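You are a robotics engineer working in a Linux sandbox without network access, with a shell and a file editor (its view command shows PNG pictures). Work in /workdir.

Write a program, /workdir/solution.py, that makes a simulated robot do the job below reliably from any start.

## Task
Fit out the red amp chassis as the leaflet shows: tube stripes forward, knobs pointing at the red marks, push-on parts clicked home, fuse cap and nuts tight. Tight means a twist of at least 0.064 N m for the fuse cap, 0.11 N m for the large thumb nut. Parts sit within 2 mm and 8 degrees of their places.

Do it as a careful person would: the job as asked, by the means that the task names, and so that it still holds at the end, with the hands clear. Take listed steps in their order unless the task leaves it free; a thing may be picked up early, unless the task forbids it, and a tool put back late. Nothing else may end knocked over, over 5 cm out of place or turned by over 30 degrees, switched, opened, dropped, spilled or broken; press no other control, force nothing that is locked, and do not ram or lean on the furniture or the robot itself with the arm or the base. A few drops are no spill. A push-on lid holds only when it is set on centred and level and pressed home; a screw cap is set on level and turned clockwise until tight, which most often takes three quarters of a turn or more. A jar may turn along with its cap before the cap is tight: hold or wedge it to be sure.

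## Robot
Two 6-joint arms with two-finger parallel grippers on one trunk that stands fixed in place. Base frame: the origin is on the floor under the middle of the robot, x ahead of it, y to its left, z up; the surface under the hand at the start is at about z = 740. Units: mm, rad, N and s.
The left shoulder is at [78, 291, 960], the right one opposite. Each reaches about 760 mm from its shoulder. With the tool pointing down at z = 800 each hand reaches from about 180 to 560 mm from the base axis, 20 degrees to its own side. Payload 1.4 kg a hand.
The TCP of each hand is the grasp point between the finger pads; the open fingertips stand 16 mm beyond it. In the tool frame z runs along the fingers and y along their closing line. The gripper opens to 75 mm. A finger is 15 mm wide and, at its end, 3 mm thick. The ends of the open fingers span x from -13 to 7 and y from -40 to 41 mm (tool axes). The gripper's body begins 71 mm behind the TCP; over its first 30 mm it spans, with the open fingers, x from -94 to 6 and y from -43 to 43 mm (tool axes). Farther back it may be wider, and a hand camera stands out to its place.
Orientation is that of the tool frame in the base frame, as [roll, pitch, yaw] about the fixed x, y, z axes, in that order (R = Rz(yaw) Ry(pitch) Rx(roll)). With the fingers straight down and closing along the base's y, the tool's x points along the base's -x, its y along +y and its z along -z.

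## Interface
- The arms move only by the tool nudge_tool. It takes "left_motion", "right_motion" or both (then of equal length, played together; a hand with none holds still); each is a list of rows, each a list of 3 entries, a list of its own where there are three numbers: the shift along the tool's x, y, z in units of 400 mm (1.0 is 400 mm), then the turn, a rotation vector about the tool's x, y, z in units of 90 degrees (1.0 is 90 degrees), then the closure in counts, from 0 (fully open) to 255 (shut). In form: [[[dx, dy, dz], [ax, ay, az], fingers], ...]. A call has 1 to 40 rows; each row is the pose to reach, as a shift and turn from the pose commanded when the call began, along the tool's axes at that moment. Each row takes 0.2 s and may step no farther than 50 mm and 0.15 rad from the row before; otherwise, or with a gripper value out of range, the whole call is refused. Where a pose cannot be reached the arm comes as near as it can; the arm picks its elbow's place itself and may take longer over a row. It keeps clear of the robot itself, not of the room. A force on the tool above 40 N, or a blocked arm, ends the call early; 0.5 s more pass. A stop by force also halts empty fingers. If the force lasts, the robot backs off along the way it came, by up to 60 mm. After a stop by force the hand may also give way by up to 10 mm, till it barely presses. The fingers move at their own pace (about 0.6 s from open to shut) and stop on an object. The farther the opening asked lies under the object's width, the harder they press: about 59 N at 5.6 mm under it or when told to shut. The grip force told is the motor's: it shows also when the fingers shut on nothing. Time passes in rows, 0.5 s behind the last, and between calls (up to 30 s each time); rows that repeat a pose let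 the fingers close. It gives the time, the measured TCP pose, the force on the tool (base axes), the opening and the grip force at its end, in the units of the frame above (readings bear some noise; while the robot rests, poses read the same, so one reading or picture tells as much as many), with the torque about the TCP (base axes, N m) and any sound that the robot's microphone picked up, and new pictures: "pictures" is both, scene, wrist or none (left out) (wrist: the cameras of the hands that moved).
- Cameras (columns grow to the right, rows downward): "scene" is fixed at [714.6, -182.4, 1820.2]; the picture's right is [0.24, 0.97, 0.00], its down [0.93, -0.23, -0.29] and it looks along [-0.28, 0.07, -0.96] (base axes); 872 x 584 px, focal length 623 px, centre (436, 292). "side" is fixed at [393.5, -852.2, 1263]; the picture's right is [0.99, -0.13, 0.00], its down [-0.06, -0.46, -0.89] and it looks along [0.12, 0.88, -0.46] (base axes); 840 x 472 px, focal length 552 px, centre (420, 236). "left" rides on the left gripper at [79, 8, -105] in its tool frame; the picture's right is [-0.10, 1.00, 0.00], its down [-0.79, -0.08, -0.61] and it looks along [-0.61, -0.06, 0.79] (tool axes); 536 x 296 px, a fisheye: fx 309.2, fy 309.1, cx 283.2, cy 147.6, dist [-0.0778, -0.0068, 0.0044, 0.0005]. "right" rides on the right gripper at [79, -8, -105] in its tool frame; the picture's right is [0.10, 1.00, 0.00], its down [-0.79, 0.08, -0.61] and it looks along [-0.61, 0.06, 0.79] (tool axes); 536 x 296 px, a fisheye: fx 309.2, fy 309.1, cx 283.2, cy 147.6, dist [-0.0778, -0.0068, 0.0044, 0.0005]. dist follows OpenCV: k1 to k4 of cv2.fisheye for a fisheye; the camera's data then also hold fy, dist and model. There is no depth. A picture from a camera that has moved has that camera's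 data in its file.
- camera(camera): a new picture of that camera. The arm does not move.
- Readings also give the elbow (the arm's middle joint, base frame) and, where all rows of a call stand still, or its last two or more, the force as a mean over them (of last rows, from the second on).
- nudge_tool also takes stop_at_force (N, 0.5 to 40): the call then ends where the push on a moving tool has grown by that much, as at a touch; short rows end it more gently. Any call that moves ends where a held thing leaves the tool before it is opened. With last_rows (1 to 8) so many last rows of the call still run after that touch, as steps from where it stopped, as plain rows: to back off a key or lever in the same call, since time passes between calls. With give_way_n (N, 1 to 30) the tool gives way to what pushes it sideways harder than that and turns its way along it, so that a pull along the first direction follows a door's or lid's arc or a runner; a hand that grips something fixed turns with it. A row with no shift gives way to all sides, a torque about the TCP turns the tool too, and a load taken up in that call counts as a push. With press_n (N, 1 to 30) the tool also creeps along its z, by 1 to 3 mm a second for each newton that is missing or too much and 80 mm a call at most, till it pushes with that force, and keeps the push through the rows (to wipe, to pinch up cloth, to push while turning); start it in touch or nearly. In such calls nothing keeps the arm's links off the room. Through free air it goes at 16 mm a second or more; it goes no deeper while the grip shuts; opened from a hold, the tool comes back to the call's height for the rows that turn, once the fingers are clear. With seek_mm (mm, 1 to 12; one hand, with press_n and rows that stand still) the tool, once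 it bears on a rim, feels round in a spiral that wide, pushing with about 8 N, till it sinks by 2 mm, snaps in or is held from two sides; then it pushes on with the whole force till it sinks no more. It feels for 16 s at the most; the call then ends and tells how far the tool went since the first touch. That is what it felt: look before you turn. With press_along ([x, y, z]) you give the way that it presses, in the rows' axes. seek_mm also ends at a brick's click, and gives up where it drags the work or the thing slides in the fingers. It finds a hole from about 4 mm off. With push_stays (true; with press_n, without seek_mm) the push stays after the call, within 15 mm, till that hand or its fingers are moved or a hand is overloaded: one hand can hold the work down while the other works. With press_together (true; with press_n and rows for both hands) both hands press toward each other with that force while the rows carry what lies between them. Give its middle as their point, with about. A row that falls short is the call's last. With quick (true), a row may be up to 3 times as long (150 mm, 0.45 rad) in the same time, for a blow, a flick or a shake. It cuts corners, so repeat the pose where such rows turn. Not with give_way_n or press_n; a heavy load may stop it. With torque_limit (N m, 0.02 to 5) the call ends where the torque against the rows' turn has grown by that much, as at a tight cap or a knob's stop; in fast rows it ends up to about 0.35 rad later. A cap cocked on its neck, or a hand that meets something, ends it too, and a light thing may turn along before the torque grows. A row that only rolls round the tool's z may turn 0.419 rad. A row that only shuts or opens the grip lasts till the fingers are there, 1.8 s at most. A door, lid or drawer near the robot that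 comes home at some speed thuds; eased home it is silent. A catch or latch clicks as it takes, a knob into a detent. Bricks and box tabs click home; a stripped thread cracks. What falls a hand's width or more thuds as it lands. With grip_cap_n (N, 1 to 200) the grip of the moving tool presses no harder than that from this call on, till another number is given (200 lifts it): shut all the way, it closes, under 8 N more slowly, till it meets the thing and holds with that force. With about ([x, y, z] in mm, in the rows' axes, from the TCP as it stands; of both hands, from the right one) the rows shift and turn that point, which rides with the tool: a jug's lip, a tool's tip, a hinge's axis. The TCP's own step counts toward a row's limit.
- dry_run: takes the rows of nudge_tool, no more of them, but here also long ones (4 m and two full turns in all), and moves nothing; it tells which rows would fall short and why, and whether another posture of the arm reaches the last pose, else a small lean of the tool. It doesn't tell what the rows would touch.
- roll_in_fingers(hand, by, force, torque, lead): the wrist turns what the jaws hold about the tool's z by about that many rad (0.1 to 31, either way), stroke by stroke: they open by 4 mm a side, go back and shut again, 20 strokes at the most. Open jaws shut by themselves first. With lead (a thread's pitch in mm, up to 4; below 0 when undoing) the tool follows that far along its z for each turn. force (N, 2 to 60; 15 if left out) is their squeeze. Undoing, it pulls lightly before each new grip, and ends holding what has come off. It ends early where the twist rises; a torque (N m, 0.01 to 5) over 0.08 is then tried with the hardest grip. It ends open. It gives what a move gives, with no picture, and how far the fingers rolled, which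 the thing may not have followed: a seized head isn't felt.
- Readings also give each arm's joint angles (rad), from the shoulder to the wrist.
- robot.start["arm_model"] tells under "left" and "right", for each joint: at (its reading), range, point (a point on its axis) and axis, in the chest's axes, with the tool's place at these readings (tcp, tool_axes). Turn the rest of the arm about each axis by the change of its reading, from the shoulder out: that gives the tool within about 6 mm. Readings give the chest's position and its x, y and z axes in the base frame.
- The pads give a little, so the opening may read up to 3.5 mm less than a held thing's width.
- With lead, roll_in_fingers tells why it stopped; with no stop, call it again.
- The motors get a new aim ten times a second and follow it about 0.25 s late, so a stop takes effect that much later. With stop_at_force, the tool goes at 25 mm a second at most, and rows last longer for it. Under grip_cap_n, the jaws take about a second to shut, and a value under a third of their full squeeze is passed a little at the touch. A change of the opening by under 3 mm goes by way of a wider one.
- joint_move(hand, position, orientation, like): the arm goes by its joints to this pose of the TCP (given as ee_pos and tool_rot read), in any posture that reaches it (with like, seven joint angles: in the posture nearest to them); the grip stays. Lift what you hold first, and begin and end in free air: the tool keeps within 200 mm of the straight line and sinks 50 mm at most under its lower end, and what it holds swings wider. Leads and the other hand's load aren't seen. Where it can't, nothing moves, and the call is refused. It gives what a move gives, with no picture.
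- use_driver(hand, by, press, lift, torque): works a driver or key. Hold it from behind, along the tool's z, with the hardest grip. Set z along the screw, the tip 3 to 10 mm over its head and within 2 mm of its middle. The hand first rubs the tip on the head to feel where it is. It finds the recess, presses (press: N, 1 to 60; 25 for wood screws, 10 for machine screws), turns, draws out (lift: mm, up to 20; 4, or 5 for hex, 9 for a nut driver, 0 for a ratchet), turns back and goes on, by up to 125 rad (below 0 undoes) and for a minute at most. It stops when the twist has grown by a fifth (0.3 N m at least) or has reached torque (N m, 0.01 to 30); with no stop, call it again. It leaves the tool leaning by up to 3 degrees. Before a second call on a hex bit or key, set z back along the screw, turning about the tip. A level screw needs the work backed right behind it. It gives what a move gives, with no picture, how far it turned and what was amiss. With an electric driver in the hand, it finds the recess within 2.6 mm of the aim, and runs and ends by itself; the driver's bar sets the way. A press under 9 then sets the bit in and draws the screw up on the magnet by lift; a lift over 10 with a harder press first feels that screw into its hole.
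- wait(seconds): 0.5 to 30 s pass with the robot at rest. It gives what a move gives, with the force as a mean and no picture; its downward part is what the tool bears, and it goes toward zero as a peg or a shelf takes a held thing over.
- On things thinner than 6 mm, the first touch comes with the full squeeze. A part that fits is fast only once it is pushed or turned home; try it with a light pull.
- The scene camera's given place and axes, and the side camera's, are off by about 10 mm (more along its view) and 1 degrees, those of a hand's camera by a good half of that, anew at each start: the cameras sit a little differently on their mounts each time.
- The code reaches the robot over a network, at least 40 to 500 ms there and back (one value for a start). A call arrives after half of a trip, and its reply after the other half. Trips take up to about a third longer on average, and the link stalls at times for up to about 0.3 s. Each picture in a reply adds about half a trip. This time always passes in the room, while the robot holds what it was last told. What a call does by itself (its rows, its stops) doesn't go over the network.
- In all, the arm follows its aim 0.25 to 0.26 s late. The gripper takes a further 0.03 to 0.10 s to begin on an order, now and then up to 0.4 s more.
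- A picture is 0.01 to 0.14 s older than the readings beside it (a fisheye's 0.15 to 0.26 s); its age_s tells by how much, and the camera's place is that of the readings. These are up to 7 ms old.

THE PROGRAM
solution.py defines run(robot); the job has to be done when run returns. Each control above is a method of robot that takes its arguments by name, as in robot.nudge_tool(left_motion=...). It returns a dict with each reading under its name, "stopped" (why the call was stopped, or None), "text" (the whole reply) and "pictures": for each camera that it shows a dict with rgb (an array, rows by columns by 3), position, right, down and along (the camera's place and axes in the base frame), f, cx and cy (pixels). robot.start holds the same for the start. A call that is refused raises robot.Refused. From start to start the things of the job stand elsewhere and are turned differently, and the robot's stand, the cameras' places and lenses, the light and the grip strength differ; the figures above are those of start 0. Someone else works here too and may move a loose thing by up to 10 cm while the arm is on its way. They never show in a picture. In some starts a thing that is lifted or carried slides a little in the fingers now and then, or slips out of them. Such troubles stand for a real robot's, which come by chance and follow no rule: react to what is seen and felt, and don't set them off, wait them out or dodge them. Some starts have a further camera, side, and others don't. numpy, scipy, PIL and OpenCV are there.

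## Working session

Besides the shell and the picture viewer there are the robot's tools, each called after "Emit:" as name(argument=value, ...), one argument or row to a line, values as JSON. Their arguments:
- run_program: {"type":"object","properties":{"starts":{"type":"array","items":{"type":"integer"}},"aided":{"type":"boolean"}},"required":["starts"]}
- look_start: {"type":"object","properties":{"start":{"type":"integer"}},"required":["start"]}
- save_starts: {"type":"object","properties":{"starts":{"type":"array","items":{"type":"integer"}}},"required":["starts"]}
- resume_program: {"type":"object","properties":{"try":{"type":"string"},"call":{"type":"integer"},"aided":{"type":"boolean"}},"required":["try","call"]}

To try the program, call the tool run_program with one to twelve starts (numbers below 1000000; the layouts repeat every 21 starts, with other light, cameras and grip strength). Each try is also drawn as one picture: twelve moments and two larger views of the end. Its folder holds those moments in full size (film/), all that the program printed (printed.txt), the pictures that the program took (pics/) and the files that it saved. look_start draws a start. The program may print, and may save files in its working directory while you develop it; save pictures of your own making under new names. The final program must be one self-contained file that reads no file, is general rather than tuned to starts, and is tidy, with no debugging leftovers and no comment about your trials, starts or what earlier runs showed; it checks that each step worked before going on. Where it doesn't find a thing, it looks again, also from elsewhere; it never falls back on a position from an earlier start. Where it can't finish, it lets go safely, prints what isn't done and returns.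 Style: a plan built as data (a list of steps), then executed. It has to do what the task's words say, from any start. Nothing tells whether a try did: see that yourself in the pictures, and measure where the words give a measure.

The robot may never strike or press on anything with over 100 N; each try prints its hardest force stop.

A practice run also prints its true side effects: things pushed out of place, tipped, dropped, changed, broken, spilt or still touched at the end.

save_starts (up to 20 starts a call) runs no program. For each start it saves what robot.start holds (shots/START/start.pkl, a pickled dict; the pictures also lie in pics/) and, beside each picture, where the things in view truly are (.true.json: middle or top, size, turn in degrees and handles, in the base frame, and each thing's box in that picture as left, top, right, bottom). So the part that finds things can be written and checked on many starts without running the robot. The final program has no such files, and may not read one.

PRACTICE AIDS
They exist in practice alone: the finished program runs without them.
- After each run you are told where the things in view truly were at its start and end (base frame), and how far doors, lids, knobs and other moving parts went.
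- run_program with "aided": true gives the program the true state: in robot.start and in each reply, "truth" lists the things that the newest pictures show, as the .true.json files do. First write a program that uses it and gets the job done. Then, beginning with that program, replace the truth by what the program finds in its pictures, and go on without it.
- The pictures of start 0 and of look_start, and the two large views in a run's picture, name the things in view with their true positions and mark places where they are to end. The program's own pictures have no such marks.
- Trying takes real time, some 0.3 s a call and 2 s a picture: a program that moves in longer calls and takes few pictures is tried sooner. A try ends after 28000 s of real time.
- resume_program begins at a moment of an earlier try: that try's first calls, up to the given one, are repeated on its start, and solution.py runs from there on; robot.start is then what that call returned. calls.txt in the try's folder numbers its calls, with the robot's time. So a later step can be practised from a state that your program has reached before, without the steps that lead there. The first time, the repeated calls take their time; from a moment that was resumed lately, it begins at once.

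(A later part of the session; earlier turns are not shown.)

```bash
cd /workdir && cat src/p4_world.py src/p6_planning.py
```

```text
# ---------------------------------------------------------------- the world and its free room

PAD = np.array([(6, 16), (-7, 16), (-38, -28), (-75, -47), (-94, -53), (-94, -71), (6, -71)], np.float32)
CAMERA = {hand: framed([[-.0975 * side, -.787, -.6092], [.9952, -.0771 * side, -.0597 * side], [0, -.6121, .7908]],
                       (79.2, 7.74 * side, -105.2)) for hand, side in SIDE.items()}


def finger_thickness(z):
    return np.interp(z, (-49.4, -11, 16), (23.5, 7.7, 2.9))


def hand_balls(inner, outer):
    """Balls (x, y, z, radius) round a hand whose fingers move between two openings; the radii hold a margin."""
    rim = []
    for start, end in zip(PAD, np.roll(PAD, -1, 0)):
        step = 6 if min(start[1], end[1]) > -30 else 13
        rim += list(np.linspace(start, end, int(length(end - start) / step) + 1, endpoint=False))
    rim += [(6, 10), (6, 4), (6, -8), (-5, 0), (-15, -15), (-10, -32), (-25, -45), (-50, -55)]
    balls = [(x, side * y, z, .6 + (16 - z) / 30) for x, z in rim for side in (1, -1)
             for y in (inner / 2, outer / 2 + finger_thickness(z))]
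    balls += [(x, y, -86, 20) for x in np.linspace(-80, -8, 4) for y in np.linspace(-30, 30, 3)]
    balls += [(x, 0, -114, 12) for x in (10, 30, 50)]
    return np.array(balls + [(83, 0, -108, 25), (-44, 0, -120, 36), (-44, 0, -175, 60)])


def part_balls(kind, held):
    """Balls that fill a part held at a pose in the tool's frame."""
    balls = []
    for x, y, z, half_x, half_y, radius, half_z in kind.solids:
        size = min(half_x + radius, half_y + radius, max(half_z, 4))
        spans = [max(half - size, 0) for half in (half_x + radius, half_y + radius, half_z)]
        steps = [np.linspace(-span, span, int(np.ceil(span / max(size, 6))) + 1) for span in spans]
        balls += [(*centre, size) for centre in carry(held, grid(*steps) + (x, y, z))]
    return np.array(balls)


class Solids:
    """The solids of some bodies, to measure distances to."""

    def __init__(self, bodies):
        tables = [np.reshape(body.shape.solids, (-1, 7)) for body in bodies]
        self.frames = np.concatenate([shift(*-table[:, :3].T) @ inverse(body.pose)
                                      for body, table in zip(bodies, tables)]).astype(np.float32)
        self.sizes = np.concatenate(tables)[:, 3:].astype(np.float32)

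    def gaps(self, points, which):
        """The distances of points (n x 3, or such a set for each) from some of the solids."""
        frames, (half_x, half_y, radius, half_z) = self.frames[which], self.sizes[which].T[..., None]
        x, y, z = np.moveaxis(np.abs(frames[:, :3, :3] @ np.swapaxes(np.float32(points), -1, -2) + frames[:, :3, 3:]), 1, 0)
        x, y, z = x - half_x, y - half_y, z - half_z
        flat = np.sqrt(np.maximum(x, 0) ** 2 + np.maximum(y, 0) ** 2) + np.minimum(np.maximum(x, y), 0) - radius
        return np.sqrt(np.maximum(flat, 0) ** 2 + np.maximum(z, 0) ** 2) + np.minimum(np.maximum(flat, z), 0)

    def distance(self, points):
        return self.gaps(points, slice(None)).min(0)

    def block(self, points, eye):
        """Which points have a solid between them and the eye."""
        starts = carry(self.frames, points + 3 * unit(eye - points))
        ways = carry(self.frames, [eye]) - starts + 1e-6
        halves = np.c_[self.sizes[:, :2] + self.sizes[:, 2:3], self.sizes[:, 3]][:, None] - .7
        enter = np.maximum(((-starts - np.sign(ways) * halves) / ways).max(-1), 0)
        leave = np.minimum(((-starts + np.sign(ways) * halves) / ways).min(-1), 1)
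        solid, point = np.nonzero(enter < leave)
        start, way = starts[solid, point, :2], ways[solid, point, :2]
        nearest = np.clip(-(start * way).sum(-1) / (way * way).sum(-1), enter[solid, point], leave[solid, point])
        radius = self.sizes[solid, 2]
        blocked = np.zeros(len(points), bool)
        blocked[point[(radius == 0) | (length(start + nearest[:, None] * way) < radius - .7)]] = True
        return blocked

    def clearance(self, poses, balls, enough=25):
        """For each pose, the least gap between the balls and the solids, up to enough."""
        least = np.full(len(poses), enough, np.float32)
        cells = np.unique(np.floor(balls[:, :3] / 45), axis=0, return_inverse=True)[1].ravel()
        groups = sorted((np.float32(balls[cells == cell]) for cell in range(cells.max() + 1)), key=len)
        for batch in np.array_split(np.arange(len(poses)), len(poses) // 600 + 1):
            for group in groups:
                batch = batch[least[batch] > -10]
                if not len(batch):
                    break
                middle, frames = group[:, :3].mean(0), np.float32(poses[batch])
                extent = (length(group[:, :3] - middle) + group[:, 3]).max()
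                centres = carry(frames, [middle])[:, 0]
                hub = centres.mean(0)
                about_here = np.flatnonzero(self.gaps([hub], slice(None))[:, 0] < length(centres - hub).max() + extent + enough)
                solid, pose = np.nonzero(self.gaps(centres, about_here) < extent + least[batch])
                gaps = self.gaps(np.float32(carry(frames, group[:, :3]))[pose], about_here[solid]) - group[:, 3]
                np.minimum.at(least, batch[pose], gaps.min(1))
        return least


@dataclass(eq=False)
class Part(Body):
    score: float = 0
    fitted: bool = False
    missed: list = field(default_factory=list)      # the poses of the tool at which a grasp failed
    odds: np.ndarray = None                         # for each variant of its pose, as logarithms; the first is the best

    def __post_init__(self):
        self.odds = np.zeros(len(self.shape.variants))
        self.odds[0] = 3 * (self.shape.hole and self.pose[Z, Z] > .99)

    @property
    def chances(self):
        chances = np.exp(self.odds - self.odds.max())
        return chances / chances.sum()

    def within(self, degrees):
        """The chance that its stripe or its closed end is this near to where it is thought to be."""
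        return self.chances[self.shape.variants[:, X, X] > np.cos(degrees * DEG)].sum()

    @property
    def known(self):
        return self.within(22) > .85

    def weigh(self, evidence):
        """Add to the odds and take on the best variant."""
        self.odds = self.odds + evidence
        best = sum(gaussian_filter(self.chances, width, mode="wrap") for width in (.8, 12)).argmax()
        self.pose, self.odds = self.pose @ self.shape.variants[best], np.roll(self.odds, -best)

    def doubt(self, degrees):
        """Allow for its having rolled a little."""
        chances = gaussian_filter(self.chances, degrees / 3, mode="wrap") if self.shape.stripe else self.chances
        self.odds = np.log(chances + .01 / len(chances))

    def succeed(self, former):
        """Take over what was known of the same part, unless it has moved."""
        poses = self.pose @ self.shape.variants
        nearest = poses[(poses[:, :3, :3] * former.pose[:3, :3]).sum((1, 2)).argmax()]
        if length(self.middle - former.middle) < 12 and nearest[:3, Z] @ former.pose[:3, Z] > .9:
            self.pose, self.odds, self.missed = nearest, former.odds, former.missed

    @property
    def middle(self):
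        return carry(self.pose, [self.shape.middle])[0]

    def shunned(self, grasps):
        """An extra cost for grasps like those that failed."""
        poses = self.pose @ grasps
        return sum(8 * np.exp(-length((poses - pose)[..., :3, :] @ (30, 30, 30, 1)) / 15) for pose in self.missed)


class World:
    """What is known of the bench."""

    def __init__(self):
        self.base = np.eye(4)
        self.board = Body(board_shape(), np.eye(4), spread(1e-3, 1e-2))
        self.chassis = Body(chassis_shape(), np.eye(4), spread((1e-3, 1e-3, 5), (30, 30, 1e-2)))
        trunk = [box(-80, 166, -432, 432, 800, 863)] + [post(*place[:2], 62, 860, 1200) for place in SHOULDER.values()]
        self.trunk = Body(Fixture(np.zeros((0, 13)), trunk), np.eye(4), np.eye(6))
        floor = [box(-210, 110, -360, 360, TABLE - 20, BOARD), box(-258, 500, -800, 800, TABLE - 40, TABLE)]
        self.floor = Body(Fixture(np.zeros((0, 13)), floor), np.eye(4), np.eye(6))
        self.easel = Body(easel_shape(), shift(150), spread((1e-3, 1e-3, 2), (8, 8, 1e-2)))
        self.others = [Body(self.easel.shape, shift(150, y), None) for y in (-130, 130)]
        self.parts = []

    def solids(self, but=()):
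        bodies = [self.floor, self.board, self.chassis, self.trunk, *self.others, *self.parts]
        return Solids([body for body in bodies if body not in but])

    def hidden(self, points, eye, body):
        """Which points of a body have something else between them and the eye."""
        unseen = [self.trunk, *self.others] + [body] * isinstance(body, Part)
        return self.solids(but=unseen).block(points, eye)


def on_board(points):
    return (np.abs(points[..., X] + 50) < 160) & (np.abs(points[..., Y]) < 360)


def floor_under(points):
    return np.where(on_board(points), BOARD, TABLE)


def upright(pose):
    return pose[..., Z, Z] > np.cos(4 * DEG)


def put_down(kind, poses):
    """The poses, raised or lowered till the part touches the board, the table or its holder."""
    hull, (places, reach, height) = carry(poses, kind.hull), kind.holders
    in_holder = upright(poses) & (length(poses[..., None, :2, 3] - places).min(-1) < reach)
    return shift(z=(floor_under(hull) - hull[..., Z]).max(-1) + height * in_holder) @ poses
# ---------------------------------------------------------------- grasps, regrasps and paths

SPINS = np.arange(24) * 15 * DEG
ROLLED = (np.arange(24)[:, None] + np.arange(24)) % 24
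NEVER = 1e3
REGRASP_COST, TOO_HARD = 6, 50
FINGER_ROOM, TIGHT_ROOM = 11, 6


def on_pad(points):
    """How far inside a finger's face points of the tool's frame lie."""
    return np.array([cv2.pointPolygonTest(PAD, (float(x), float(z)), True) for x, _, z in points])


def squared(kind, held):
    """How a part lies in the hand once the pads have turned its axis into their plane and pushed it to the middle."""
    axis = held[:3, Z]
    pivot = held[:3, 3] + axis * np.clip(((0, 0, 8) - held[:3, 3]) @ axis, 0, kind.height)
    if abs(axis[Y]) > .75:
        return shift(y=-carry(held, [kind.middle])[0, Y]) @ held
    swing = np.cross(axis, unit(axis * (1, 0, 1)))
    return shift(y=-pivot[Y]) @ about(shift(*pivot), twist(np.r_[unit(swing) * np.arcsin(length(swing)), 0, 0, 0])) @ held


class Grasps:
    """The ways to hold a kind of part: poses[spin, hold] is the tool in the part's frame."""

    def __init__(self, kind):
        holds, costs, widths, pitches = [], [], [], []
        for band, width, spins in kind.grips:
            levels = np.arange(0, kind.height + .1, 1.)
            in_band = (levels >= band[0]) & (levels <= band[1])
            wider = (np.interp(levels, kind.levels, kind.radii) > width / 2 + .4) & ~in_band
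            heights = {max(band[1] - 12, np.mean(band)), min(band[0] + 12, np.mean(band))}
            steepest = 180 if 180 in kind.tilts else 130
            for pitch, height, depth, aside in grid(np.arange(-steepest, steepest + 1, 10) * DEG, sorted(heights), kind.depths, kind.asides):
                corner = 4 * np.sin(2 * pitch) * (depth > 9 and kind.height < 22)
                hold = pointing((aside, 0, height), 0, pitch) @ shift(1.5 + max(8 - depth, 0) / 4 - corner, 0, -depth)
                axis = carry(inverse(hold), np.outer(levels, (0, 0, 1)) + (aside, 0, 0))
                inside = on_pad(axis)
                touch = (inside[in_band] > 1.5).sum()
                wanted = min(band[1] - band[0], 22)
                if touch < min(6, wanted) or (inside[wider] > -2.5).any() or axis[:, Z].min() < kind.radius - 64:
                    continue
                cost = 2 * max(1 - touch / wanted, 0) + (max(depth - 4, 0) / 8) ** 2 + abs(aside) / 50
                holds.append(hold), widths.append(width), pitches.append(pitch)
                costs.append([cost if spins is None or round(spin / DEG) in spins else NEVER for spin in SPINS])
        self.poses = turn(Z, SPINS)[:, None] @ np.array(holds)
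        self.cost, self.widths, self.pitches = np.transpose(costs), np.array(widths), np.array(pitches)


@dataclass(eq=False)
class Goal:
    """Where a part is to go, from how high it must be lowered, and whether it is to be screwed on there."""
    pose: np.ndarray
    lift: float = 25
    screwed: bool = False

    def rate(self, costs, poses):
        """From the costs of the hand's poses at each spin, those of arriving with them."""
        pitch = np.arccos(np.clip(-poses[..., Z, Z], -1, 1)) / DEG
        strokes = np.cumprod([np.roll(costs, k, 0) < costs.min(0) + 4 for k in range(1, 13)], 0).sum(0)
        turning = np.where(strokes > 2, 30 / np.maximum(strokes, 1), NEVER) * self.screwed
        return costs + turning + 1.5 * (pitch / 45) ** 2 + (np.maximum(pitch - 42, 0) / 6) ** 2


@dataclass(eq=False)
class Move:
    """A grasp and where it takes the part: to its goal, or to a rest at which to take a new grip."""
    cost: float
    arm: Arm
    grasp: np.ndarray
    width: float
    target: np.ndarray
    final: bool
    room: float = FINGER_ROOM


class Planner:
    def __init__(self, world, arms):
        self.world, self.arms = world, arms
        self.grasps = {}

    def grasps_of(self, kind):
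        if kind not in self.grasps:
            self.grasps[kind] = Grasps(kind)
        return self.grasps[kind]

    def pose_costs(self, arm, poses, width, part, lift=25, room=FINGER_ROOM):
        """How awkward each tool pose is, for the joints and for the room round the hand. Lying parts may be nudged."""
        world, balls = self.world, hand_balls(width, width + room)
        slack = np.minimum(arm.leeway(arm.solve(poses)), arm.leeway(arm.solve(shift(z=lift) @ poses)))
        costs = np.where((slack > .015) & (poses[:, Z, Z] < -.25), 3 * np.maximum(1 - slack / .2, 0) ** 2, NEVER)
        lying = [other for other in world.parts if other is not part and not upright(other.pose)]
        for solids, wanted, hardness in [(Solids([world.floor]), 2.5, 12), (world.solids([world.floor, part, *lying]), 7, 12)] + \
                [(Solids([other]), 4, 1.5) for other in lying]:
            left = np.flatnonzero(costs < NEVER)
            gap = solids.clearance(poses[left], balls, wanted)
            costs[left] += np.where(gap > -7, 5 * (1 - np.maximum(gap, 0) / wanted) ** 2 - hardness * np.minimum(gap, 0), NEVER)
        return costs

    def rest_costs(self, arm, part, rest, lift=25, spins=slice(None)):
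        """The cost of every grasp of a part at a pose."""
        grasps = self.grasps_of(part.shape)
        costs = np.full(grasps.cost.shape, NEVER)
        for width in set(grasps.widths):
            chosen = np.zeros(costs.shape, bool)
            chosen[spins] = grasps.widths == width
            costs[chosen] = self.pose_costs(arm, rest @ grasps.poses[chosen], width, part, lift)
        return costs

    def free_spot(self, arms, part):
        """An open, level place within easy reach of these arms."""
        if part.shape is GUARD:
            return put_down(GUARD, shift(*GUARD.holders[0][0]))
        places = grid(np.arange(-190, 120, 15), np.arange(-600, 600, 15), [BOARD + 6])
        edge = np.abs((np.abs(places[:, :2] - (-50, 0)) - (160, 360)).max(1))
        solids = self.world.solids([self.world.floor, part])
        room = np.minimum(solids.distance(places), solids.distance(places + (0, 0, 60)))
        strain = np.max([np.abs(length(places[:, :2] - arm.root()[:2, 3]) - 350) for arm in arms], 0)
        need = part.shape.height / 2 + 20
        merit = np.minimum(room, 90) - strain / 5 - 3 * np.maximum(need - edge, 0) - 15 * ~on_board(places)
        place = places[merit.argmax()]
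        return shift(*place[:2], floor_under(place))

    def rests(self, arms, part):
        """The poses in which a part may be put down, each with its extra cost."""
        kind, spot = part.shape, self.free_spot(arms, part)
        tilts = kind.tilts if 180 in kind.tilts else kind.tilts[:2]
        return [(put_down(kind, spot @ turn(Z, angle) @ turn(Y, tilt * DEG) @ shift(*-kind.middle)), min(tilt, 2))
                for tilt in tilts for angle in (SPINS[::2] if tilt % 180 else [0])]

    def choices(self, arms, part, goal, regrasps):
        """Where the part may be taken next: the poses, what the rest of the way costs, and per arm the cost of each grasp there."""
        grasps, turns = self.grasps_of(part.shape), ROLLED[:1] if part.shape.keyed else ROLLED
        tables = np.array([goal.rate(self.rest_costs(arm, part, goal.pose, goal.lift), grasps.poses)[turns] for arm in arms])
        targets, onward = goal.pose @ turn(Z, SPINS[:len(turns)]), np.zeros(len(turns))
        if regrasps:
            rests = self.rests(arms, part)
            targets = np.concatenate([targets] + [put_down(part.shape, rest @ turn(Z, SPINS)) for rest, _ in rests])
            tables = np.concatenate([tables] + [[self.rest_costs(arm, part, rest, spins=slice(None, None, 1 if abs(rest[Z, Z]) > .99 else 12))[ROLLED]
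                                                 for arm in arms] for rest, _ in rests], 1)
            extras = np.repeat([REGRASP_COST + extra for _, extra in rests], len(SPINS))
            onward = np.r_[onward, np.full(len(extras), NEVER)]
            for _ in range(regrasps):
                holding = (tables + onward[:, None, None]).min(1, keepdims=True) + grasps.cost
                onward[len(turns):] = extras + (tables[:, len(turns):] + holding).min((0, 2, 3))
        return targets, onward, tables, len(turns)

    def effort(self, part):
        """How hard it is to take a part and to stand it up."""
        costs = min((self.rest_costs(arm, part, part.pose) + self.grasps_of(part.shape).cost).min() for arm in self.arms)
        return min(costs, 20) + 3 * (not upright(part.pose)) + 10 * part.shape.least / part.score

    def plan_pick(self, part, goal):
        """The grasp that begins the cheapest way to the goal."""
        grasps, moves = self.grasps_of(part.shape), []
        here = {arm: self.rest_costs(arm, part, part.pose) + grasps.cost + part.shunned(grasps.poses) for arm in self.arms}
        able = [arm for arm in self.arms if here[arm].min() < TOO_HARD]
        for arms, regrasps in [([arm], regrasps) for regrasps in (0, 3) for arm in able] + [(self.arms, 3)] * bool(able):
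            if regrasps and min(move.cost for move in moves) < min(here[arm].min() for arm in arms) + REGRASP_COST * len(arms) ** 2 + 4:
                continue
            targets, onward, tables, finals = self.choices(arms, part, goal, regrasps)
            costs = tables + onward[:, None, None] + np.array([here[arm] for arm in arms])[:, None]
            arm, way, spin, hold = np.unravel_index(costs.argmin(), costs.shape)
            moves.append(Move(costs.min(), arms[arm], grasps.poses[spin, hold], grasps.widths[hold], targets[way], way < finals))
        best = min(moves, key=lambda move: move.cost, default=None)
        easiest = min(costs.min() for costs in here.values())
        if easiest > REGRASP_COST and part.shape is not GUARD:
            fetch = self.plan_fetch(min(self.arms, key=lambda arm: length(arm.root()[:3, 3] - part.middle)), part)
            fetch.cost += REGRASP_COST
            best = fetch if fetch.cost < min(easiest, TOO_HARD) else best
        if not best or best.cost >= NEVER:
            raise Blocked(f"no way to take the {part.shape.name}")
        return best

    def rough_grasps(self, arm, part, settings):
        """The grasps, widths and costs for rows of yaw, pitch, roll (in degrees), height on the part and depth."""
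        kind, (yaw, pitch, roll, height, depth) = part.shape, settings.T
        axes = inverse(part.pose) @ pointing(part.pose[:3, 3], yaw * DEG, pitch * DEG) @ turn(X, roll * DEG)
        grasps, skew = shift(z=height) @ axes @ shift(z=-depth), np.abs(np.arcsin(np.clip(axes[:, Z, Y], -1, 1)))
        costs, widths = np.full(len(grasps), NEVER), np.zeros(len(grasps))
        usable = ((skew < 32 * DEG) | (kind.height < 30)) & (arm.leeway(arm.solve(part.pose @ grasps)) > .015)
        x, y, z = np.moveaxis(np.float32(carry(inverse(grasps[usable]), kind.hull)), -1, 0)
        between = np.abs(y) * ((x < 7) & (z < 17) & (x > -8 + .7 * (z - 16)))
        widths[usable] = 2 * np.ceil(between.max(1))
        bulge = widths[usable] - 2 * (between * ((np.abs(x + 1) < 8) & (np.abs(z - depth[usable, None]) < 8))).max(1)
        costs[usable] = np.minimum(bulge, 8) + NEVER * (z.min(1) < -60)
        costs += 6 * np.sin(2 * skew) ** 2 + ((depth - 5) / 3.5) ** 2 + np.abs(height - kind.height / 2) / 15 + part.shunned(grasps)
        for width in set(widths[costs < NEVER]):
            chosen = (widths == width) & (costs < NEVER)
            costs[chosen] += self.pose_costs(arm, part.pose @ grasps[chosen], width, part, 15, TIGHT_ROOM)
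        return grasps, widths, costs

    def plan_fetch(self, arm, part):
        """A rough grasp, perhaps askew and with little room, to get a part out of a corner."""
        kind, rng = part.shape, np.random.default_rng(0)
        bands = np.array([band for band, _, _ in kind.grips])
        low, high = (19, kind.height - 12) if kind.height > 50 else (bands.min() + 2, bands.max() - 2)
        limits = np.array([(-360, -55, -60, low, 5), (360, 60, 60, high, 13)])
        settings = rng.uniform(*limits, (12000, 5))
        for scatter in (1, .7, .4, 0):
            grasps, widths, costs = self.rough_grasps(arm, part, settings)
            order = np.argsort(costs)[:25]
            nearby = settings[order] + scatter * rng.normal(size=(40, 25, 5)) * (9, 5, 5, kind.height / 15, 1.5)
            settings = np.vstack([settings[order], np.clip(nearby.reshape(-1, 5), *limits)])
        return Move(costs.min(), arm, grasps[order[0]], widths[order[0]], None, False, TIGHT_ROOM)

    def plan_carry(self, arm, goal, straight=True):
        """Where best to take the held part; unless straight, not yet to its goal."""
        part, grasp, rng = arm.part, inverse(arm.held), np.random.default_rng(0)
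        swings = turn(Z, rng.uniform(-np.pi, np.pi, 900) * (part.shape is not GUARD))
        if part.shape.extent < 35:
            swings = swings @ twist(rng.normal(size=(900, 6)) * (.6, .6, 0, 0, 0, 0))
        attitude = framed(arm.taken[:3, :3], (0, 0, 0)) @ shift(*-part.shape.middle)
        targets = put_down(part.shape, self.free_spot([arm], part) @ swings @ attitude)
        costs = self.pose_costs(arm, targets @ grasp, arm.width, part, room=TIGHT_ROOM) + TOO_HARD - 15 * targets[:, Z, Z]
        best = Move(costs.min(), arm, grasp, arm.width, targets[costs.argmin()], False)
        for arms, regrasps in ([arm], 0), ([arm], 3), (self.arms, 3):
            if best.cost > REGRASP_COST * len(arms) ** 2 + 3:
                targets, onward, _, finals = self.choices(arms, part, goal, regrasps)
                poses = targets @ grasp
                costs = goal.rate(self.pose_costs(arm, poses[:finals], arm.width, part, goal.lift), poses[:finals]) + NEVER * (not straight)
                costs = np.r_[costs, self.pose_costs(arm, poses[finals:], arm.width, part, room=TIGHT_ROOM) + onward[finals:]]
                if costs.min() < best.cost:
                    best = Move(costs.min(), arm, grasp, arm.width, targets[costs.argmin()], costs.argmin() < finals)
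        if best.cost >= NEVER:
            raise Blocked(f"nowhere to put the {part.shape.name}")
        return best

    def balls(self, arm):
        balls = hand_balls(arm.opening, arm.opening)
        return np.vstack([balls, part_balls(arm.part.shape, arm.held)]) if arm.part else balls

    def margin(self, arm, path, wanted):
        """By how much a path keeps the wanted clearance; near its ends it may have less."""
        poses = arm.pose_at(path)
        gaps = self.world.solids([arm.part]).clearance(poses, self.balls(arm), wanted + 1)
        way = np.r_[0, np.cumsum(length(np.diff(poses[:, :3, 3], axis=0)))]
        needed = np.minimum(wanted, np.minimum(gaps[0] + way / 8, gaps[-1] + (way[-1] - way) / 8) - 1)
        return (gaps - needed).min()

    def route(self, arm, goal):
        """A clear path of joint angles from where the arm is."""
        def raised(q, height):
            pose = arm.pose_at(q)
            lifts = shift(z=np.linspace(0, max(height - pose[Z, 3], 0), 4)[1:])
            lowest = np.minimum(np.maximum(LOWEST + .08, [-9, -9, STRAIGHT_ELBOW + .3, -9, -9, -9]), q)
            return list(np.clip(arm.solve(lifts @ pose), lowest, np.maximum(HIGHEST - .08, q)))

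        def dense(corners):
            return np.vstack([np.linspace(a, b, int(np.abs((b - a) * (45, 45, 35, 25, 20, 12)).sum()) + 2)
                              for a, b in zip(corners, corners[1:])])

        options = [[arm.aim, goal]]
        options += [[arm.aim, *raised(arm.aim, height), *raised(goal, height)[::-1], goal]
                    for height in (830, 880, 930, 980, 1030, 1080)]
        options += [[arm.aim, *raised(arm.aim, height), np.array([arm.aim[0], .1, 1.5, 1.2, 0, arm.aim[5]]),
                     np.array([goal[0], .1, 1.5, 1.2, 0, goal[5]]), *raised(goal, height)[::-1], goal] for height in (0, 900, 1000)]
        best = -np.inf, None
        for corners in options:
            path = dense(corners)
            best = max(best, (self.margin(arm, path, 20), path), key=lambda entry: entry[0])
            if best[0] >= 0:
                break
        if best[0] < -12:
            raise Blocked("no clear way for the arm")
        return best[1]

    def standoff(self, arm, pose, opening, distance=40, but=()):
        """The best pose from which to come to a grasp in a straight line, or to which to leave it."""
        ways = unit(np.array([(0, 0, up) - (1 - up) * pose[:3, Z] for up in (.5, 1, 0)] + [-pose[:3, Z] * (1, 1, .3)]))
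        solids, balls = self.world.solids(but), hand_balls(opening, opening)

        def merit(way):
            poses = shift(*(np.linspace(.25, 1, 5)[:, None] * way * distance).T) @ pose
            gaps = solids.clearance(poses, balls, 6)
            return gaps.min() + gaps.mean() / 4 + 100 * min(arm.leeway(arm.solve(poses)).min() - .03, 0)

        return shift(*max(ways, key=merit) * distance) @ pose
```

```bash
cd /workdir && cat src/p7_finding.py; cat dev/xb.py dev/mock.py tools/build.py tools/last.sh
```

```text
# ---------------------------------------------------------------- finding the parts

COARSE, FINE = 0, 1
WOOD_OVER_BOARD = np.float32([.54, .39, .11])
TINT_BINS = np.array([(-1.8, .15, 22), (-1.5, .05, 52), (-.5, .07, 38)])
BENCH = (-256, 256), (-544, 544)
TILE, CELL = 32, 4
SCALE = 1.1


def solid_corners(solid):
    x, y, z, half_x, half_y, radius, half_z = solid
    rim = radius * spokes(10)[:, :2] if radius else grid(np.linspace(-half_x, half_x, 4), np.linspace(-half_y, half_y, 4))
    return np.vstack([np.c_[rim, np.full(len(rim), way * half_z)] for way in (-1, 1)]) + (x, y, z)


def footprint(picture, bodies, margin=1, above=-np.inf):
    """The pixels that some bodies cover, or those of their solids that reach above a height."""
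    mask = np.zeros(picture.rgb.shape[:2], np.uint8)
    for body in bodies:
        seen = inverse(picture.pose) @ body.pose
        for solid in body.shape.solids:
            if body.pose[Z, 3] + solid[2] + solid[6] < above:
                continue
            corners = carry(seen, solid_corners(solid))
            corners = corners[corners[:, Z] > 10]
            if len(corners) > 2:
                cv2.fillConvexPoly(mask, cv2.convexHull(np.round(picture.project(corners)).astype(np.int32)), 1)
    return cv2.dilate(mask, np.ones((2 * margin + 1,) * 2, np.uint8)) > 0


class Scan:
    """For every pixel of a picture, how much it speaks for an edge in each of 8 directions and for each material."""

    def __init__(self, picture, world, known=(), focus=None):
        """Known parts and the fixtures do not count; with a focus, only where they stand before that place."""
        if focus is not None:
            picture = picture.shrunk(min(1, SCALE * length(focus - picture.pose[:3, 3]) / picture.focal))
        self.picture = picture
        height, width = picture.rgb.shape[:2]
        rough = grid(np.arange(-1, height / 4 + 1), np.arange(-1, width / 4 + 1))[:, ::-1] * 4 + 1.5

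        def enlarged(values):
            values = values.reshape(-1, int(np.ceil(width / 4)) + 2, values.shape[-1]).astype(np.float32)
            return cv2.resize(values, None, fx=4, fy=4)[4:height + 4, 4:width + 4]

        floor = enlarged(picture.hits(rough, BOARD))
        board = on_board(floor)
        wood = ~board & (np.abs(floor[..., X]) < 250) & (np.abs(floor[..., Y]) < 600)
        unknown = (picture.covered == 0) & ~footprint(picture, [world.chassis, *world.others, *known], 2)
        backdrop, unknown = footprint(picture, [world.board]), unknown & ~footprint(picture, [world.board], above=800)
        tints = self.tints(board & unknown & ~backdrop, wood & unknown & ~backdrop)
        materials = self.material_layers(tints, board & unknown & ~backdrop, board)
        if focus is not None:
            eye = picture.pose[:3, 3]
            points = eye + picture.rays(rough) * (length(focus - eye) - 10)
            unknown = (picture.covered == 0) & (enlarged(Solids([world.chassis, *world.others, *known]).block(points, eye)[:, None]) < .1)
            unknown &= ~footprint(picture, [part for part in known if length(part.middle - focus) < 60], 2)
        wooden = (tints[..., 1] > .22) & (tints[..., 2] > .3)
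        unknown &= ~(footprint(picture, [world.board], 2) & (cv2.dilate(np.uint8(wooden), np.ones((3, 3))) > 0))
        layers = self.edge_layers(unknown) + materials
        disc = cv2.getStructuringElement(cv2.MORPH_ELLIPSE, (5, 5) if picture.fisheye else (3, 3))
        self.maps = np.zeros((2, len(layers), height, width), np.int8)
        for k, layer in enumerate(layers):
            for level, spreaded in ((COARSE, cv2.dilate(layer, disc) if k < 8 else layer), (FINE, layer)):
                chance = .12 + cv2.blur(spreaded, (21, 21)) if k < 8 else 0
                self.maps[level, k] = np.clip(spreaded - chance, -1, 1) * 100
        seam = cv2.morphologyEx(board.astype(np.uint8), cv2.MORPH_GRADIENT, disc) > 0
        self.maps[:, :, seam] = np.minimum(self.maps[:, :, seam], 10)
        self.maps *= unknown

    def edge_layers(self, unknown):
        across, down = (cv2.Sobel(self.picture.sharp, -1, *order) / 8 for order in ((1, 0), (0, 1)))
        xx, yy, xy = (across * across).sum(-1), (down * down).sum(-1), (across * down).sum(-1)
        strength = np.sqrt(xx + yy)
        noise = np.percentile(strength[unknown], 30) if unknown.any() else 1
        ridge = (strength / (cv2.dilate(strength, np.ones((3, 3))) + .008 + noise)) ** 2
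        doubled = np.arctan2(-2 * xy, yy - xx)
        return [(ridge * np.maximum(np.cos(doubled - np.float32(k * np.pi / 4)), 0) ** 2).astype(np.float32) for k in range(8)]

    def tints(self, board, wood):
        floor = np.vstack([self.picture.sharp[board], self.picture.sharp[wood] - WOOD_OVER_BOARD, tone([COLOURS["board"]])])
        red, green, blue = np.moveaxis(self.picture.sharp - np.median(floor, 0), -1, 0)
        return np.stack([(red + green + blue) / 3, red - green, green - blue], -1)

    def material_layers(self, tints, board, over_board):
        first, step, count = TINT_BINS.T
        shape = tuple(count.astype(int))
        bins = np.ravel_multi_index(np.moveaxis(((tints - first) / step).astype(int), -1, 0), shape, mode="clip")
        usual = [gaussian_filter(np.bincount(bins[region], minlength=np.prod(shape)).reshape(shape) / (region.sum() + 1), .8)
                 for region in (board, ~over_board & (self.picture.covered == 0))]
        usual = np.reshape(usual, (2, -1)) + 1e-5
        centres, layers = (grid(*map(np.arange, shape)) + .5) * step + first, []
        for mean, deviation in MATERIALS.values():
            likely = np.exp(-(((centres - mean) / deviation) ** 2).sum(-1) / 2) * np.prod(step / deviation) / 15.75
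            layers.append((np.minimum(np.log(.35 + .65 * likely / usual), 2) / 2).astype(np.float32)[1 - over_board, bins])
        light = self.picture.sharp.mean(-1)
        return layers + [np.minimum(2.6 * cv2.morphologyEx(light, cv2.MORPH_TOPHAT, np.ones((5, 5))) - .3, 1)]

    def explain(self, body):
        """Let the pixels of a body count no longer."""
        self.maps[:, :, footprint(self.picture, [body])] = 0

    def score(self, kind, poses, offsets, level):
        """The evidence for a kind of part at each pose, moved by each offset."""
        picture, count = self.picture, 56 + 90 * (kind is GUARD)
        middles = carry(poses, [kind.middle])
        local = carry(inverse(picture.pose), middles[:, 0])
        centres = picture.project(local)
        scores = np.zeros((len(poses), offsets.shape[-2]), np.float32)
        near = np.flatnonzero((np.abs(centres - picture.size / 2) < picture.size / 2 + 15).all(-1) & (local[:, Z] > 40)
                              & ((length(local) < 520) | (not picture.fisheye)))
        if not len(near):
            return scores
        seen = (inverse(picture.pose) @ poses[near]).astype(np.float32)
        points, directions, sizes, materials = kind.features(inverse(seen)[:, :3, 3])
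        scale = np.minimum(picture.focal / length(local[near]), 1.6)[:, None]
        weights = np.cumsum(sizes * np.where(materials == EDGE, scale / 4, scale ** 2 / 50) + 1e-6, 1)
        rows = np.arange(len(near))[:, None]
        chosen = np.searchsorted((weights / weights[:, -1:] + rows).ravel(), (np.arange(count) + .5) / count + rows) - rows * len(materials)
        points, directions, materials = carry(seen, points[rows, chosen]), directions[rows, chosen], materials[chosen]
        pixels = picture.project(points)
        ahead = picture.project(points + directions @ np.swapaxes(seen[:, :3, :3], 1, 2)) - pixels
        layers = np.where(materials == EDGE, np.round(np.arctan2(ahead[..., 1], ahead[..., 0]) * 8 / np.pi).astype(int) % 8,
                          8 + materials)
        _, height, width = self.maps[level].shape
        index = (layers * height * width + np.round(pixels).astype(int) @ (1, width)).astype(np.int32)
        index[((pixels < 0) | (pixels > picture.size - 1)).any(-1)] = 2 ** 30
        moves = picture.pixels(middles[near] + np.broadcast_to(offsets, scores.shape + (3,))[near]) - centres[near, None]
        moves = (np.round(moves).astype(int) @ (1, width)).astype(np.int32)
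        self.maps[level, -1, -1, -1] = 0
        values = self.maps[level].take(index[:, :, None] + moves[:, None], mode="clip")
        scores[near] = values.sum(1, dtype=np.int16) * weights[:, -1:] / (100 * count)
        return scores


def total_score(scans, kind, poses, offsets=np.zeros((1, 3)), level=FINE):
    offsets = np.broadcast_to(offsets, (len(poses),) + offsets.shape[-2:])
    return np.vstack([sum(scan.score(kind, poses[k:k + 400], offsets[k:k + 400], level) for scan in scans)
                      for k in range(0, len(poses), 400)])


def attitudes(kind):
    """The ways in which a part may stand or lie, with its middle at the origin."""
    poses = []
    for tilt in kind.tilts:
        if tilt % 180 == 0:
            headings, spins = [0], np.arange(0, 360, (5 if kind is GUARD else 20) if kind.block else 360)
        else:
            headings, spins = np.arange(0, 360, 15 if kind.height > 50 else 30), kind.rolls.get(tilt, [0])
        poses += [turn(Z, angle * DEG) @ turn(Y, tilt * DEG) @ turn(Z, spin * DEG) for angle in headings for spin in spins]
    return np.array(poses) @ shift(*-kind.middle)


def bench_tiles(centre=None, radius=None):
    """The middles of the squares of the bench, or of those round a place."""
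    tiles = grid(*(np.arange(low, high, TILE) + TILE / 2 for low, high in BENCH), [0])
    return tiles if centre is None else tiles[length(tiles[:, :2] - centre[:2]) < radius + TILE / 2]


def promise(scans, tiles):
    """For each material, how strongly the pictures agree on it somewhere over each square."""
    cells = tiles[:, None] + grid(*[np.arange(-14, 15, 4)] * 2, [8, 18, 30])
    cells[..., Z] += floor_under(cells)
    total = np.zeros((len(MATERIALS),) + cells.shape[:2], np.float32)
    for scan in scans:
        picture = scan.picture
        local = carry(inverse(picture.pose), cells)
        pixels = picture.project(local)
        seen = picture.shows(pixels) & (local[..., Z] > 40) & ((length(local) < 520) | (not picture.fisheye))
        columns, rows = np.round(pixels[seen]).astype(int).T
        for k, layer in enumerate(scan.maps[FINE, 8:-1]):
            total[k, seen] += cv2.blur(layer.astype(np.float32), (5, 5) if picture.fisheye else (3, 3))[rows, columns]
    return total.max(-1)


def polish(scans, kind, poses, rng):
    """Better poses near the given ones, and their scores. Only long parts and toppled knobs may lean."""
    rows, tilts = np.arange(len(poses)), poses[:, Z, Z]
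    level_ones = (np.abs(tilts) > .99) | (kind.height < 50 and kind is not KNOB)
    for level, swing, step in ((COARSE, 8, 2.5), (COARSE, 6, 1.5), (FINE, 4, 1.2), (FINE, 2.5, .8), (FINE, 1.5, .7)):
        turns = rng.normal(size=(len(poses), 12, 6)) * swing * DEG * (1, 1, 1, 0, 0, 0) * np.clip(60 / kind.extent, .3, 2)
        turns[:, 0] = turns[level_ones, :, :2] = 0
        middles = shift(*carry(poses, [kind.middle])[:, 0].T)[:, None]
        trials = put_down(kind, about(middles, twist(turns)) @ poses[:, None])
        offsets = grid(*[np.arange(-2, 3) * step] * 2, [0])
        scores = total_score(scans, kind, trials.reshape(-1, 4, 4), offsets, level).reshape(len(poses), 12, -1)
        scores = (scores - NEVER * (np.abs(trials[..., Z, Z] - tilts[:, None]) > .3)[..., None]).reshape(len(poses), -1)
        trial, offset = np.divmod(scores.argmax(1), len(offsets))
        poses = shift(*offsets[offset].T) @ trials[rows, trial]
    return poses, scores.max(1)


def candidates(scans, kind, tiles, seeds, rng, count):
    """The likeliest poses of a kind of part on some squares of the bench, and their scores."""
    tiles = tiles + np.outer(floor_under(tiles), (0, 0, 1))
    ways = attitudes(kind)
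    ways = shift(z=kind.holders[2] * (kind is GUARD) - carry(ways, kind.hull)[..., Z].min(1)) @ ways
    poses = (shift(*tiles.T)[:, None] @ ways).reshape(-1, 4, 4)
    offsets = np.zeros((len(tiles), 1, 3)) + grid(*[np.arange(-TILE / 2, TILE / 2, CELL) + CELL / 2] * 2, [0])
    offsets[..., Z] = floor_under(tiles[:, None] + offsets) - tiles[:, None, Z]
    offsets = np.repeat(offsets, len(ways), 0)
    scores = total_score(scans, kind, poses, offsets, COARSE)
    poses = shift(*offsets[np.arange(len(poses)), scores.argmax(1)].T) @ poses
    scores, middles, chosen = scores.max(1) * np.where(upright(poses), 1, kind.toppled), carry(poses, [kind.middle])[:, 0], []
    for _ in range(count):
        best = scores.argmax()
        chosen.append(best)
        apart = length(middles - middles[best])
        alike = (poses[:, :3, Z] @ poses[best, :3, Z] > .7) & ((poses[:, :3, X] @ poses[best, :3, X] > .5) | (not kind.block))
        scores[(apart < kind.height / 4 + 10) & alike] = -NEVER
        scores[apart < 25] *= .85
    seeds = [*seeds, put_down(kind, shift(*middles[chosen[0]]))]
    return polish(scans, kind, np.array([*poses[chosen], *seeds]), rng)


def find_parts(scans, wanted, tiles, guesses=()):
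    """Explain the pictures by the wanted kinds of part, the clearest first; places where parts were guessed go first."""
    wanted, found, rng = list(wanted), [], np.random.default_rng(0)

    def merit(kind, poses, scores):
        places = np.array([guess.middle for guess in guesses if guess.shape is kind] + [(0, 0, 0)])
        apart = length(carry(poses, [kind.middle]) - places).min(1)
        return scores * np.where(upright(poses), 1, kind.toppled) * (1 + .4 * np.exp(-(apart / 9) ** 2))

    for _ in range(4):
        pool, promises = {}, promise(scans, tiles)
        for kind in dict.fromkeys(wanted):
            order = np.argsort(-promises[kind.materials].max(0))[:int(6 + kind.extent // 15) * (1 + wanted.count(kind))]
            seeds = [guess.pose for guess in guesses if guess.shape is kind]
            seeds += [put_down(kind, shift(*place)) for place in kind.holders[0] if length(tiles[:, :2] - place).min() < TILE]
            pool[kind] = candidates(scans, kind, tiles[order], seeds, rng, 4 + 3 * wanted.count(kind))
        fresh = {kind: scores.copy() for kind, (_, scores) in pool.items()}
        before = len(found)
        while pool:
            merits = {kind: merit(kind, *pool[kind]) for kind in pool}
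            kind = max(merits, key=lambda kind: merits[kind].max())
            best = merits[kind].argmax()
            pose, score = pool[kind][0][best], pool[kind][1][best]
            if score < .6 * kind.least or score < .5 * fresh[kind][best]:
                del pool[kind]
                continue
            found.append(Part(kind, pose, None, score))
            wanted.remove(kind)
            for scan in scans:
                scan.explain(found[-1])
            pool = {kind: (poses, total_score(scans, kind, poses)[:, 0]) for kind, (poses, _) in pool.items() if kind in wanted}
        if not wanted or len(found) == before:
            break
    return found


def resting_spread(part, sway, slide, sink):
    """The covariance of a resting part's pose that may be off by sway degrees, by slide mm sideways and by sink mm in height."""
    lean = .2 if abs(part.pose[Z, Z]) > .999 else .7 * sway
    return recast(spread((lean, lean, sway), (slide, slide, sink)), inverse(part.pose) @ shift(*part.middle))


def best_near(scans, kind, pose, cov):
    """The pose that the scans speak for most, given an expected one and its covariance, and its score."""
    rng, root = np.random.default_rng(0), np.linalg.cholesky(cov)
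    draws = np.vstack([np.zeros(6), rng.normal(size=(700, 6))])
    for level, scatter in (COARSE, .5), (COARSE, .3), (FINE, .15), (FINE, 0):
        poses = pose @ twist(draws @ root.T)
        scores = total_score(scans, kind, poses, level=level)[:, 0]
        order = np.argsort((draws ** 2).sum(1) * kind.least / 20 - scores)[:8]
        draws = np.vstack([draws[order], np.repeat(draws[order], 30, 0) + scatter * rng.normal(size=(240, 6))])
    return poses[order[0]], scores[order[0]]


def refine(part, pictures, world, cov):
    """Fit a part's pose to its edges, and read its marks."""
    part.cov, evidence = cov, 0
    for picture in map(copy.copy, pictures):
        picture.assume(picture.pose, picture.cov + spread(.05, .2))
        adjust(picture, [part], (4, 3, 2, 2), world.hidden)
    for picture in map(copy.copy, pictures if len(part.odds) > 1 else []):
        picture.assume(picture.pose, spread(.05, .7))
        adjust(picture, [Body(part.shape, part.pose, spread(1e-3, 1e-2))], (3, 2, 2))
        evidence = evidence + mark_evidence(part, picture, world)
    part.weigh(evidence)


def mark_places(part, eyes):
    """For each variant, points on a tube's stripe or round a shield's hole and beside them, and how well each eye would see them."""
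    kind, poses = part.shape, part.pose @ part.shape.variants
    if kind.hole:
        points, normal = np.array([(kind.hole + out) * spokes(12) + (0, 0, kind.height) for out in (-1.8, 1.8, 5)]), poses[:, :3, Z]
    else:
        low, high, radius = kind.stripe
        points = np.array([[(-radius * np.cos(angle), radius * np.sin(angle), z) for z in np.linspace(low + 2, high - 2, 12)]
                           for angle in np.array([0, -2.9, 2.9]) / radius])
        normal = -poses[:, :3, X]
    points = carry(poses[:, None], points)
    views = unit(eyes[..., None, :] - points[:, 0].mean(1))
    clarity = np.clip(((views * normal).sum(-1) - (.25 if kind.hole else .45)) / .3, 0, 1)
    return points, clarity * np.clip(views[..., Z] / .4, .3 if kind is PREAMP else 1, 1)


def mark_evidence(part, picture, world):
    """For each variant of a part's pose, the log odds that the picture gives it."""
    eye = picture.pose[:3, 3]
    points, clarity = mark_places(part, eye)
    pixels = picture.pixels(points)
    seen = picture.shows(pixels).all(1) & (clarity > 0)[:, None]
    seen[seen] = ~world.hidden(points[:, 0][seen], eye, part)
    mark, beside, other = np.moveaxis(sample(picture.sharp, pixels).mean(-1), 1, 0)
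    contrast = np.abs(mark - beside) - np.abs(other - beside) if part.shape.hole else mark - np.maximum(beside, other)
    contrast = np.sort(np.where(seen, contrast, np.inf), 1)[np.arange(len(seen)), seen.sum(1) // (2 if part.shape.hole else 4)]
    contrast = np.nan_to_num(contrast, posinf=0) / (.7 if part.shape in (POWER, RECTIFIER) else .2)
    lowest = -1.5 if part.shape.hole else -3
    return clarity * (seen.mean(1) > .4) * np.clip(lowest + (6 - lowest) * contrast, lowest, 6 + np.maximum(contrast, 0))
# ---- aided experiment helpers
import os, pickle, time
np.set_printoptions(suppress=True, precision=1, linewidth=200)
NAMES={'small pre':PREAMP,'black power':POWER,'brown rect':RECTIFIER,'tube shield':SHIELD,'pointer':KNOB,'ceramic':FUSE,'green pilot':JEWEL,'fuse cap':CAP,'large thumb':NUT,'tube guard':GUARD}
def kind_of(name): return next((v for k,v in NAMES.items() if name.startswith(k)),None)
def startno(): return int(re.search(r'start(\d+)',os.getcwd()).group(1))
class Logged:
    """robot wrapper that keeps every picture with the readings and the truth"""
    def __init__(s,robot):
        s.r=robot; s.start=robot.start; s.Refused=robot.Refused; s.log=[]; s.last=robot.start; s.tag=''; s.truth=robot.start.get('truth'); s.n=0
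        s.c=np.r_[[t for t in s.truth if t['name']=='tube guard'][0]['centre'][:2],0]+(167,0,0) if s.truth and any(t['name']=='tube guard' for t in s.truth) else np.zeros(3)
    def __getattr__(s,name):
        def call(**k):
            r=getattr(s.r,name)(**k); s.n+=1
            if name=='camera':
                pic=dict(r['pictures'][k['camera']]); s.truth=r.get('truth'); s.log.append(dict(cam=k['camera'],tag=s.tag,pic=pic,n=s.n,c=s.c,read={a:b for a,b in s.last.items() if a not in('pictures','text','truth','arm_model')},truth=s.truth))
            elif name!='dry_run': s.last=r
            return r
        return call
    def save(s): pickle.dump(s.log,open('log.pkl','wb'))
_look,_overview,_mount=Lookout.look,Lookout.overview,Arm.find_mount
def look(s,arm,*a,**k):
    p=_look(s,arm,*a,**k); p.i=len(s.robot.log)-1
    s.robot.log[-1].update(M=p.pose,cov=p.cov,mount=arm.mount,held=arm.held,kind=arm.part and arm.part.shape.name,chassis=s.world.chassis.pose,easel=s.world.easel.pose,base=s.world.base,errors=arm.errors,
        parts=[(b.shape.name,b.pose,b.fitted) for b in s.world.parts]); return p
def overview(s,*a,**k):
    p=_overview(s,*a,**k); p.i=len(s.robot.log)-1; s.robot.log[-1].update(M=p.pose,cov=p.cov,chassis=s.world.chassis.pose); return p
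Lookout.look,Lookout.overview=look,overview
def tpose(t,c):
    k=kind_of(t['name']); return shift(*(np.array(t['centre'])-c))@turn(Z,(t['yaw']+90)*DEG)@turn(Y,t['tilt']*DEG*(t['tilt']>4))@shift(z=-k.height/2)
"""kinematics-only stand-in, to catch Python errors: python3 mock.py START"""
import sys,os,pickle,runpy,copy; sys.path.insert(0,'/workdir/dev'); sys.path.insert(0,'/workdir/tools')
from core import *
from truth import things
class Robot:
    class Refused(Exception): pass
    def __init__(s,n):
        s.start=pickle.load(open(f'/workdir/shots/{n%21}/start.pkl','rb')); s.start['truth']=things(n%21); s.r={k:v for k,v in s.start.items() if k!='pictures'}; s.r['stopped']=None
        s.M={h:framed(Rotation.from_euler('xyz',s.r[h+'_tool_rot']).as_matrix(),s.r[h+'_ee_pos']) for h in SIDE}; s.n=0; s.seen=set()
    def nudge_tool(s,**k):
        for h in SIDE:
            rows=k.get(h+'_motion')
            if not rows: continue
            assert 1<=len(rows)<=40; P=np.eye(4)
            for d,a,g in rows:
                E=twist(np.r_[np.array(a)*np.pi/2,np.array(d)*400]); F=untwist(inverse(P)@E); P=E
                assert length(F[3:])<=50 and length(F[:3])<=.15 and 0<=g<=255,'row'
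            s.M[h]=s.M[h]@E; s.r[h+'_ee_pos']=s.M[h][:3,3].tolist(); s.r[h+'_tool_rot']=Rotation.from_matrix(s.M[h][:3,:3]).as_euler('xyz').tolist(); s.r[h+'_opening']=75*(1-g/255); s.r['time_s']+=.7+.2*len(rows)
            if leeway(backward(shift(*-SHOULDER[h])@s.M[h]))<-.02: print('MOCK unreachable',h,s.M[h][:3,3].round())
        return dict(s.r)
    def wait(s,**k): return dict(s.r)
    joint_move=roll_in_fingers=wait
    def camera(s,camera):
        p=dict(s.start['pictures'][camera])
        if camera in SIDE:
            C=s.M[camera]@CAMERA[camera]; p.update(position=C[:3,3],right=C[:3,0],down=C[:3,1],along=C[:3,2])
            if s.r[camera+'_opening']<70 or camera in s.seen: p['rgb']=p['rgb']*0+100
            s.seen.add(camera)
            s.n+=1
        return dict(pictures={camera:p},truth=s.start['truth'],text='',stopped=None)
n=int(sys.argv[1]); os.makedirs(f'/tmp/m_start{n}',exist_ok=True); os.chdir(f'/tmp/m_start{n}')
runpy.run_path('/workdir/solution.py')['run'](Robot(n))
"""build.py [extra.py]: concatenate src/p*.py (+ an experiment) into solution.py"""
import glob,sys
parts=[open(f).read().rstrip('\n') for f in sorted(glob.glob('/workdir/src/p*.py'))]
open('/workdir/dev/core.py','w').write('\n\n\n'.join(parts)+'\n')
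parts+=[open(f).read().rstrip('\n') for f in sys.argv[1:]]
open('/workdir/solution.py','w').write('\n\n\n'.join(parts)+'\n')
# print the last run's output
for d in $(ls -d /workdir/runs/$1_*); do echo "== $d"; cut -c1-${2:-260} $d/printed.txt; done
```

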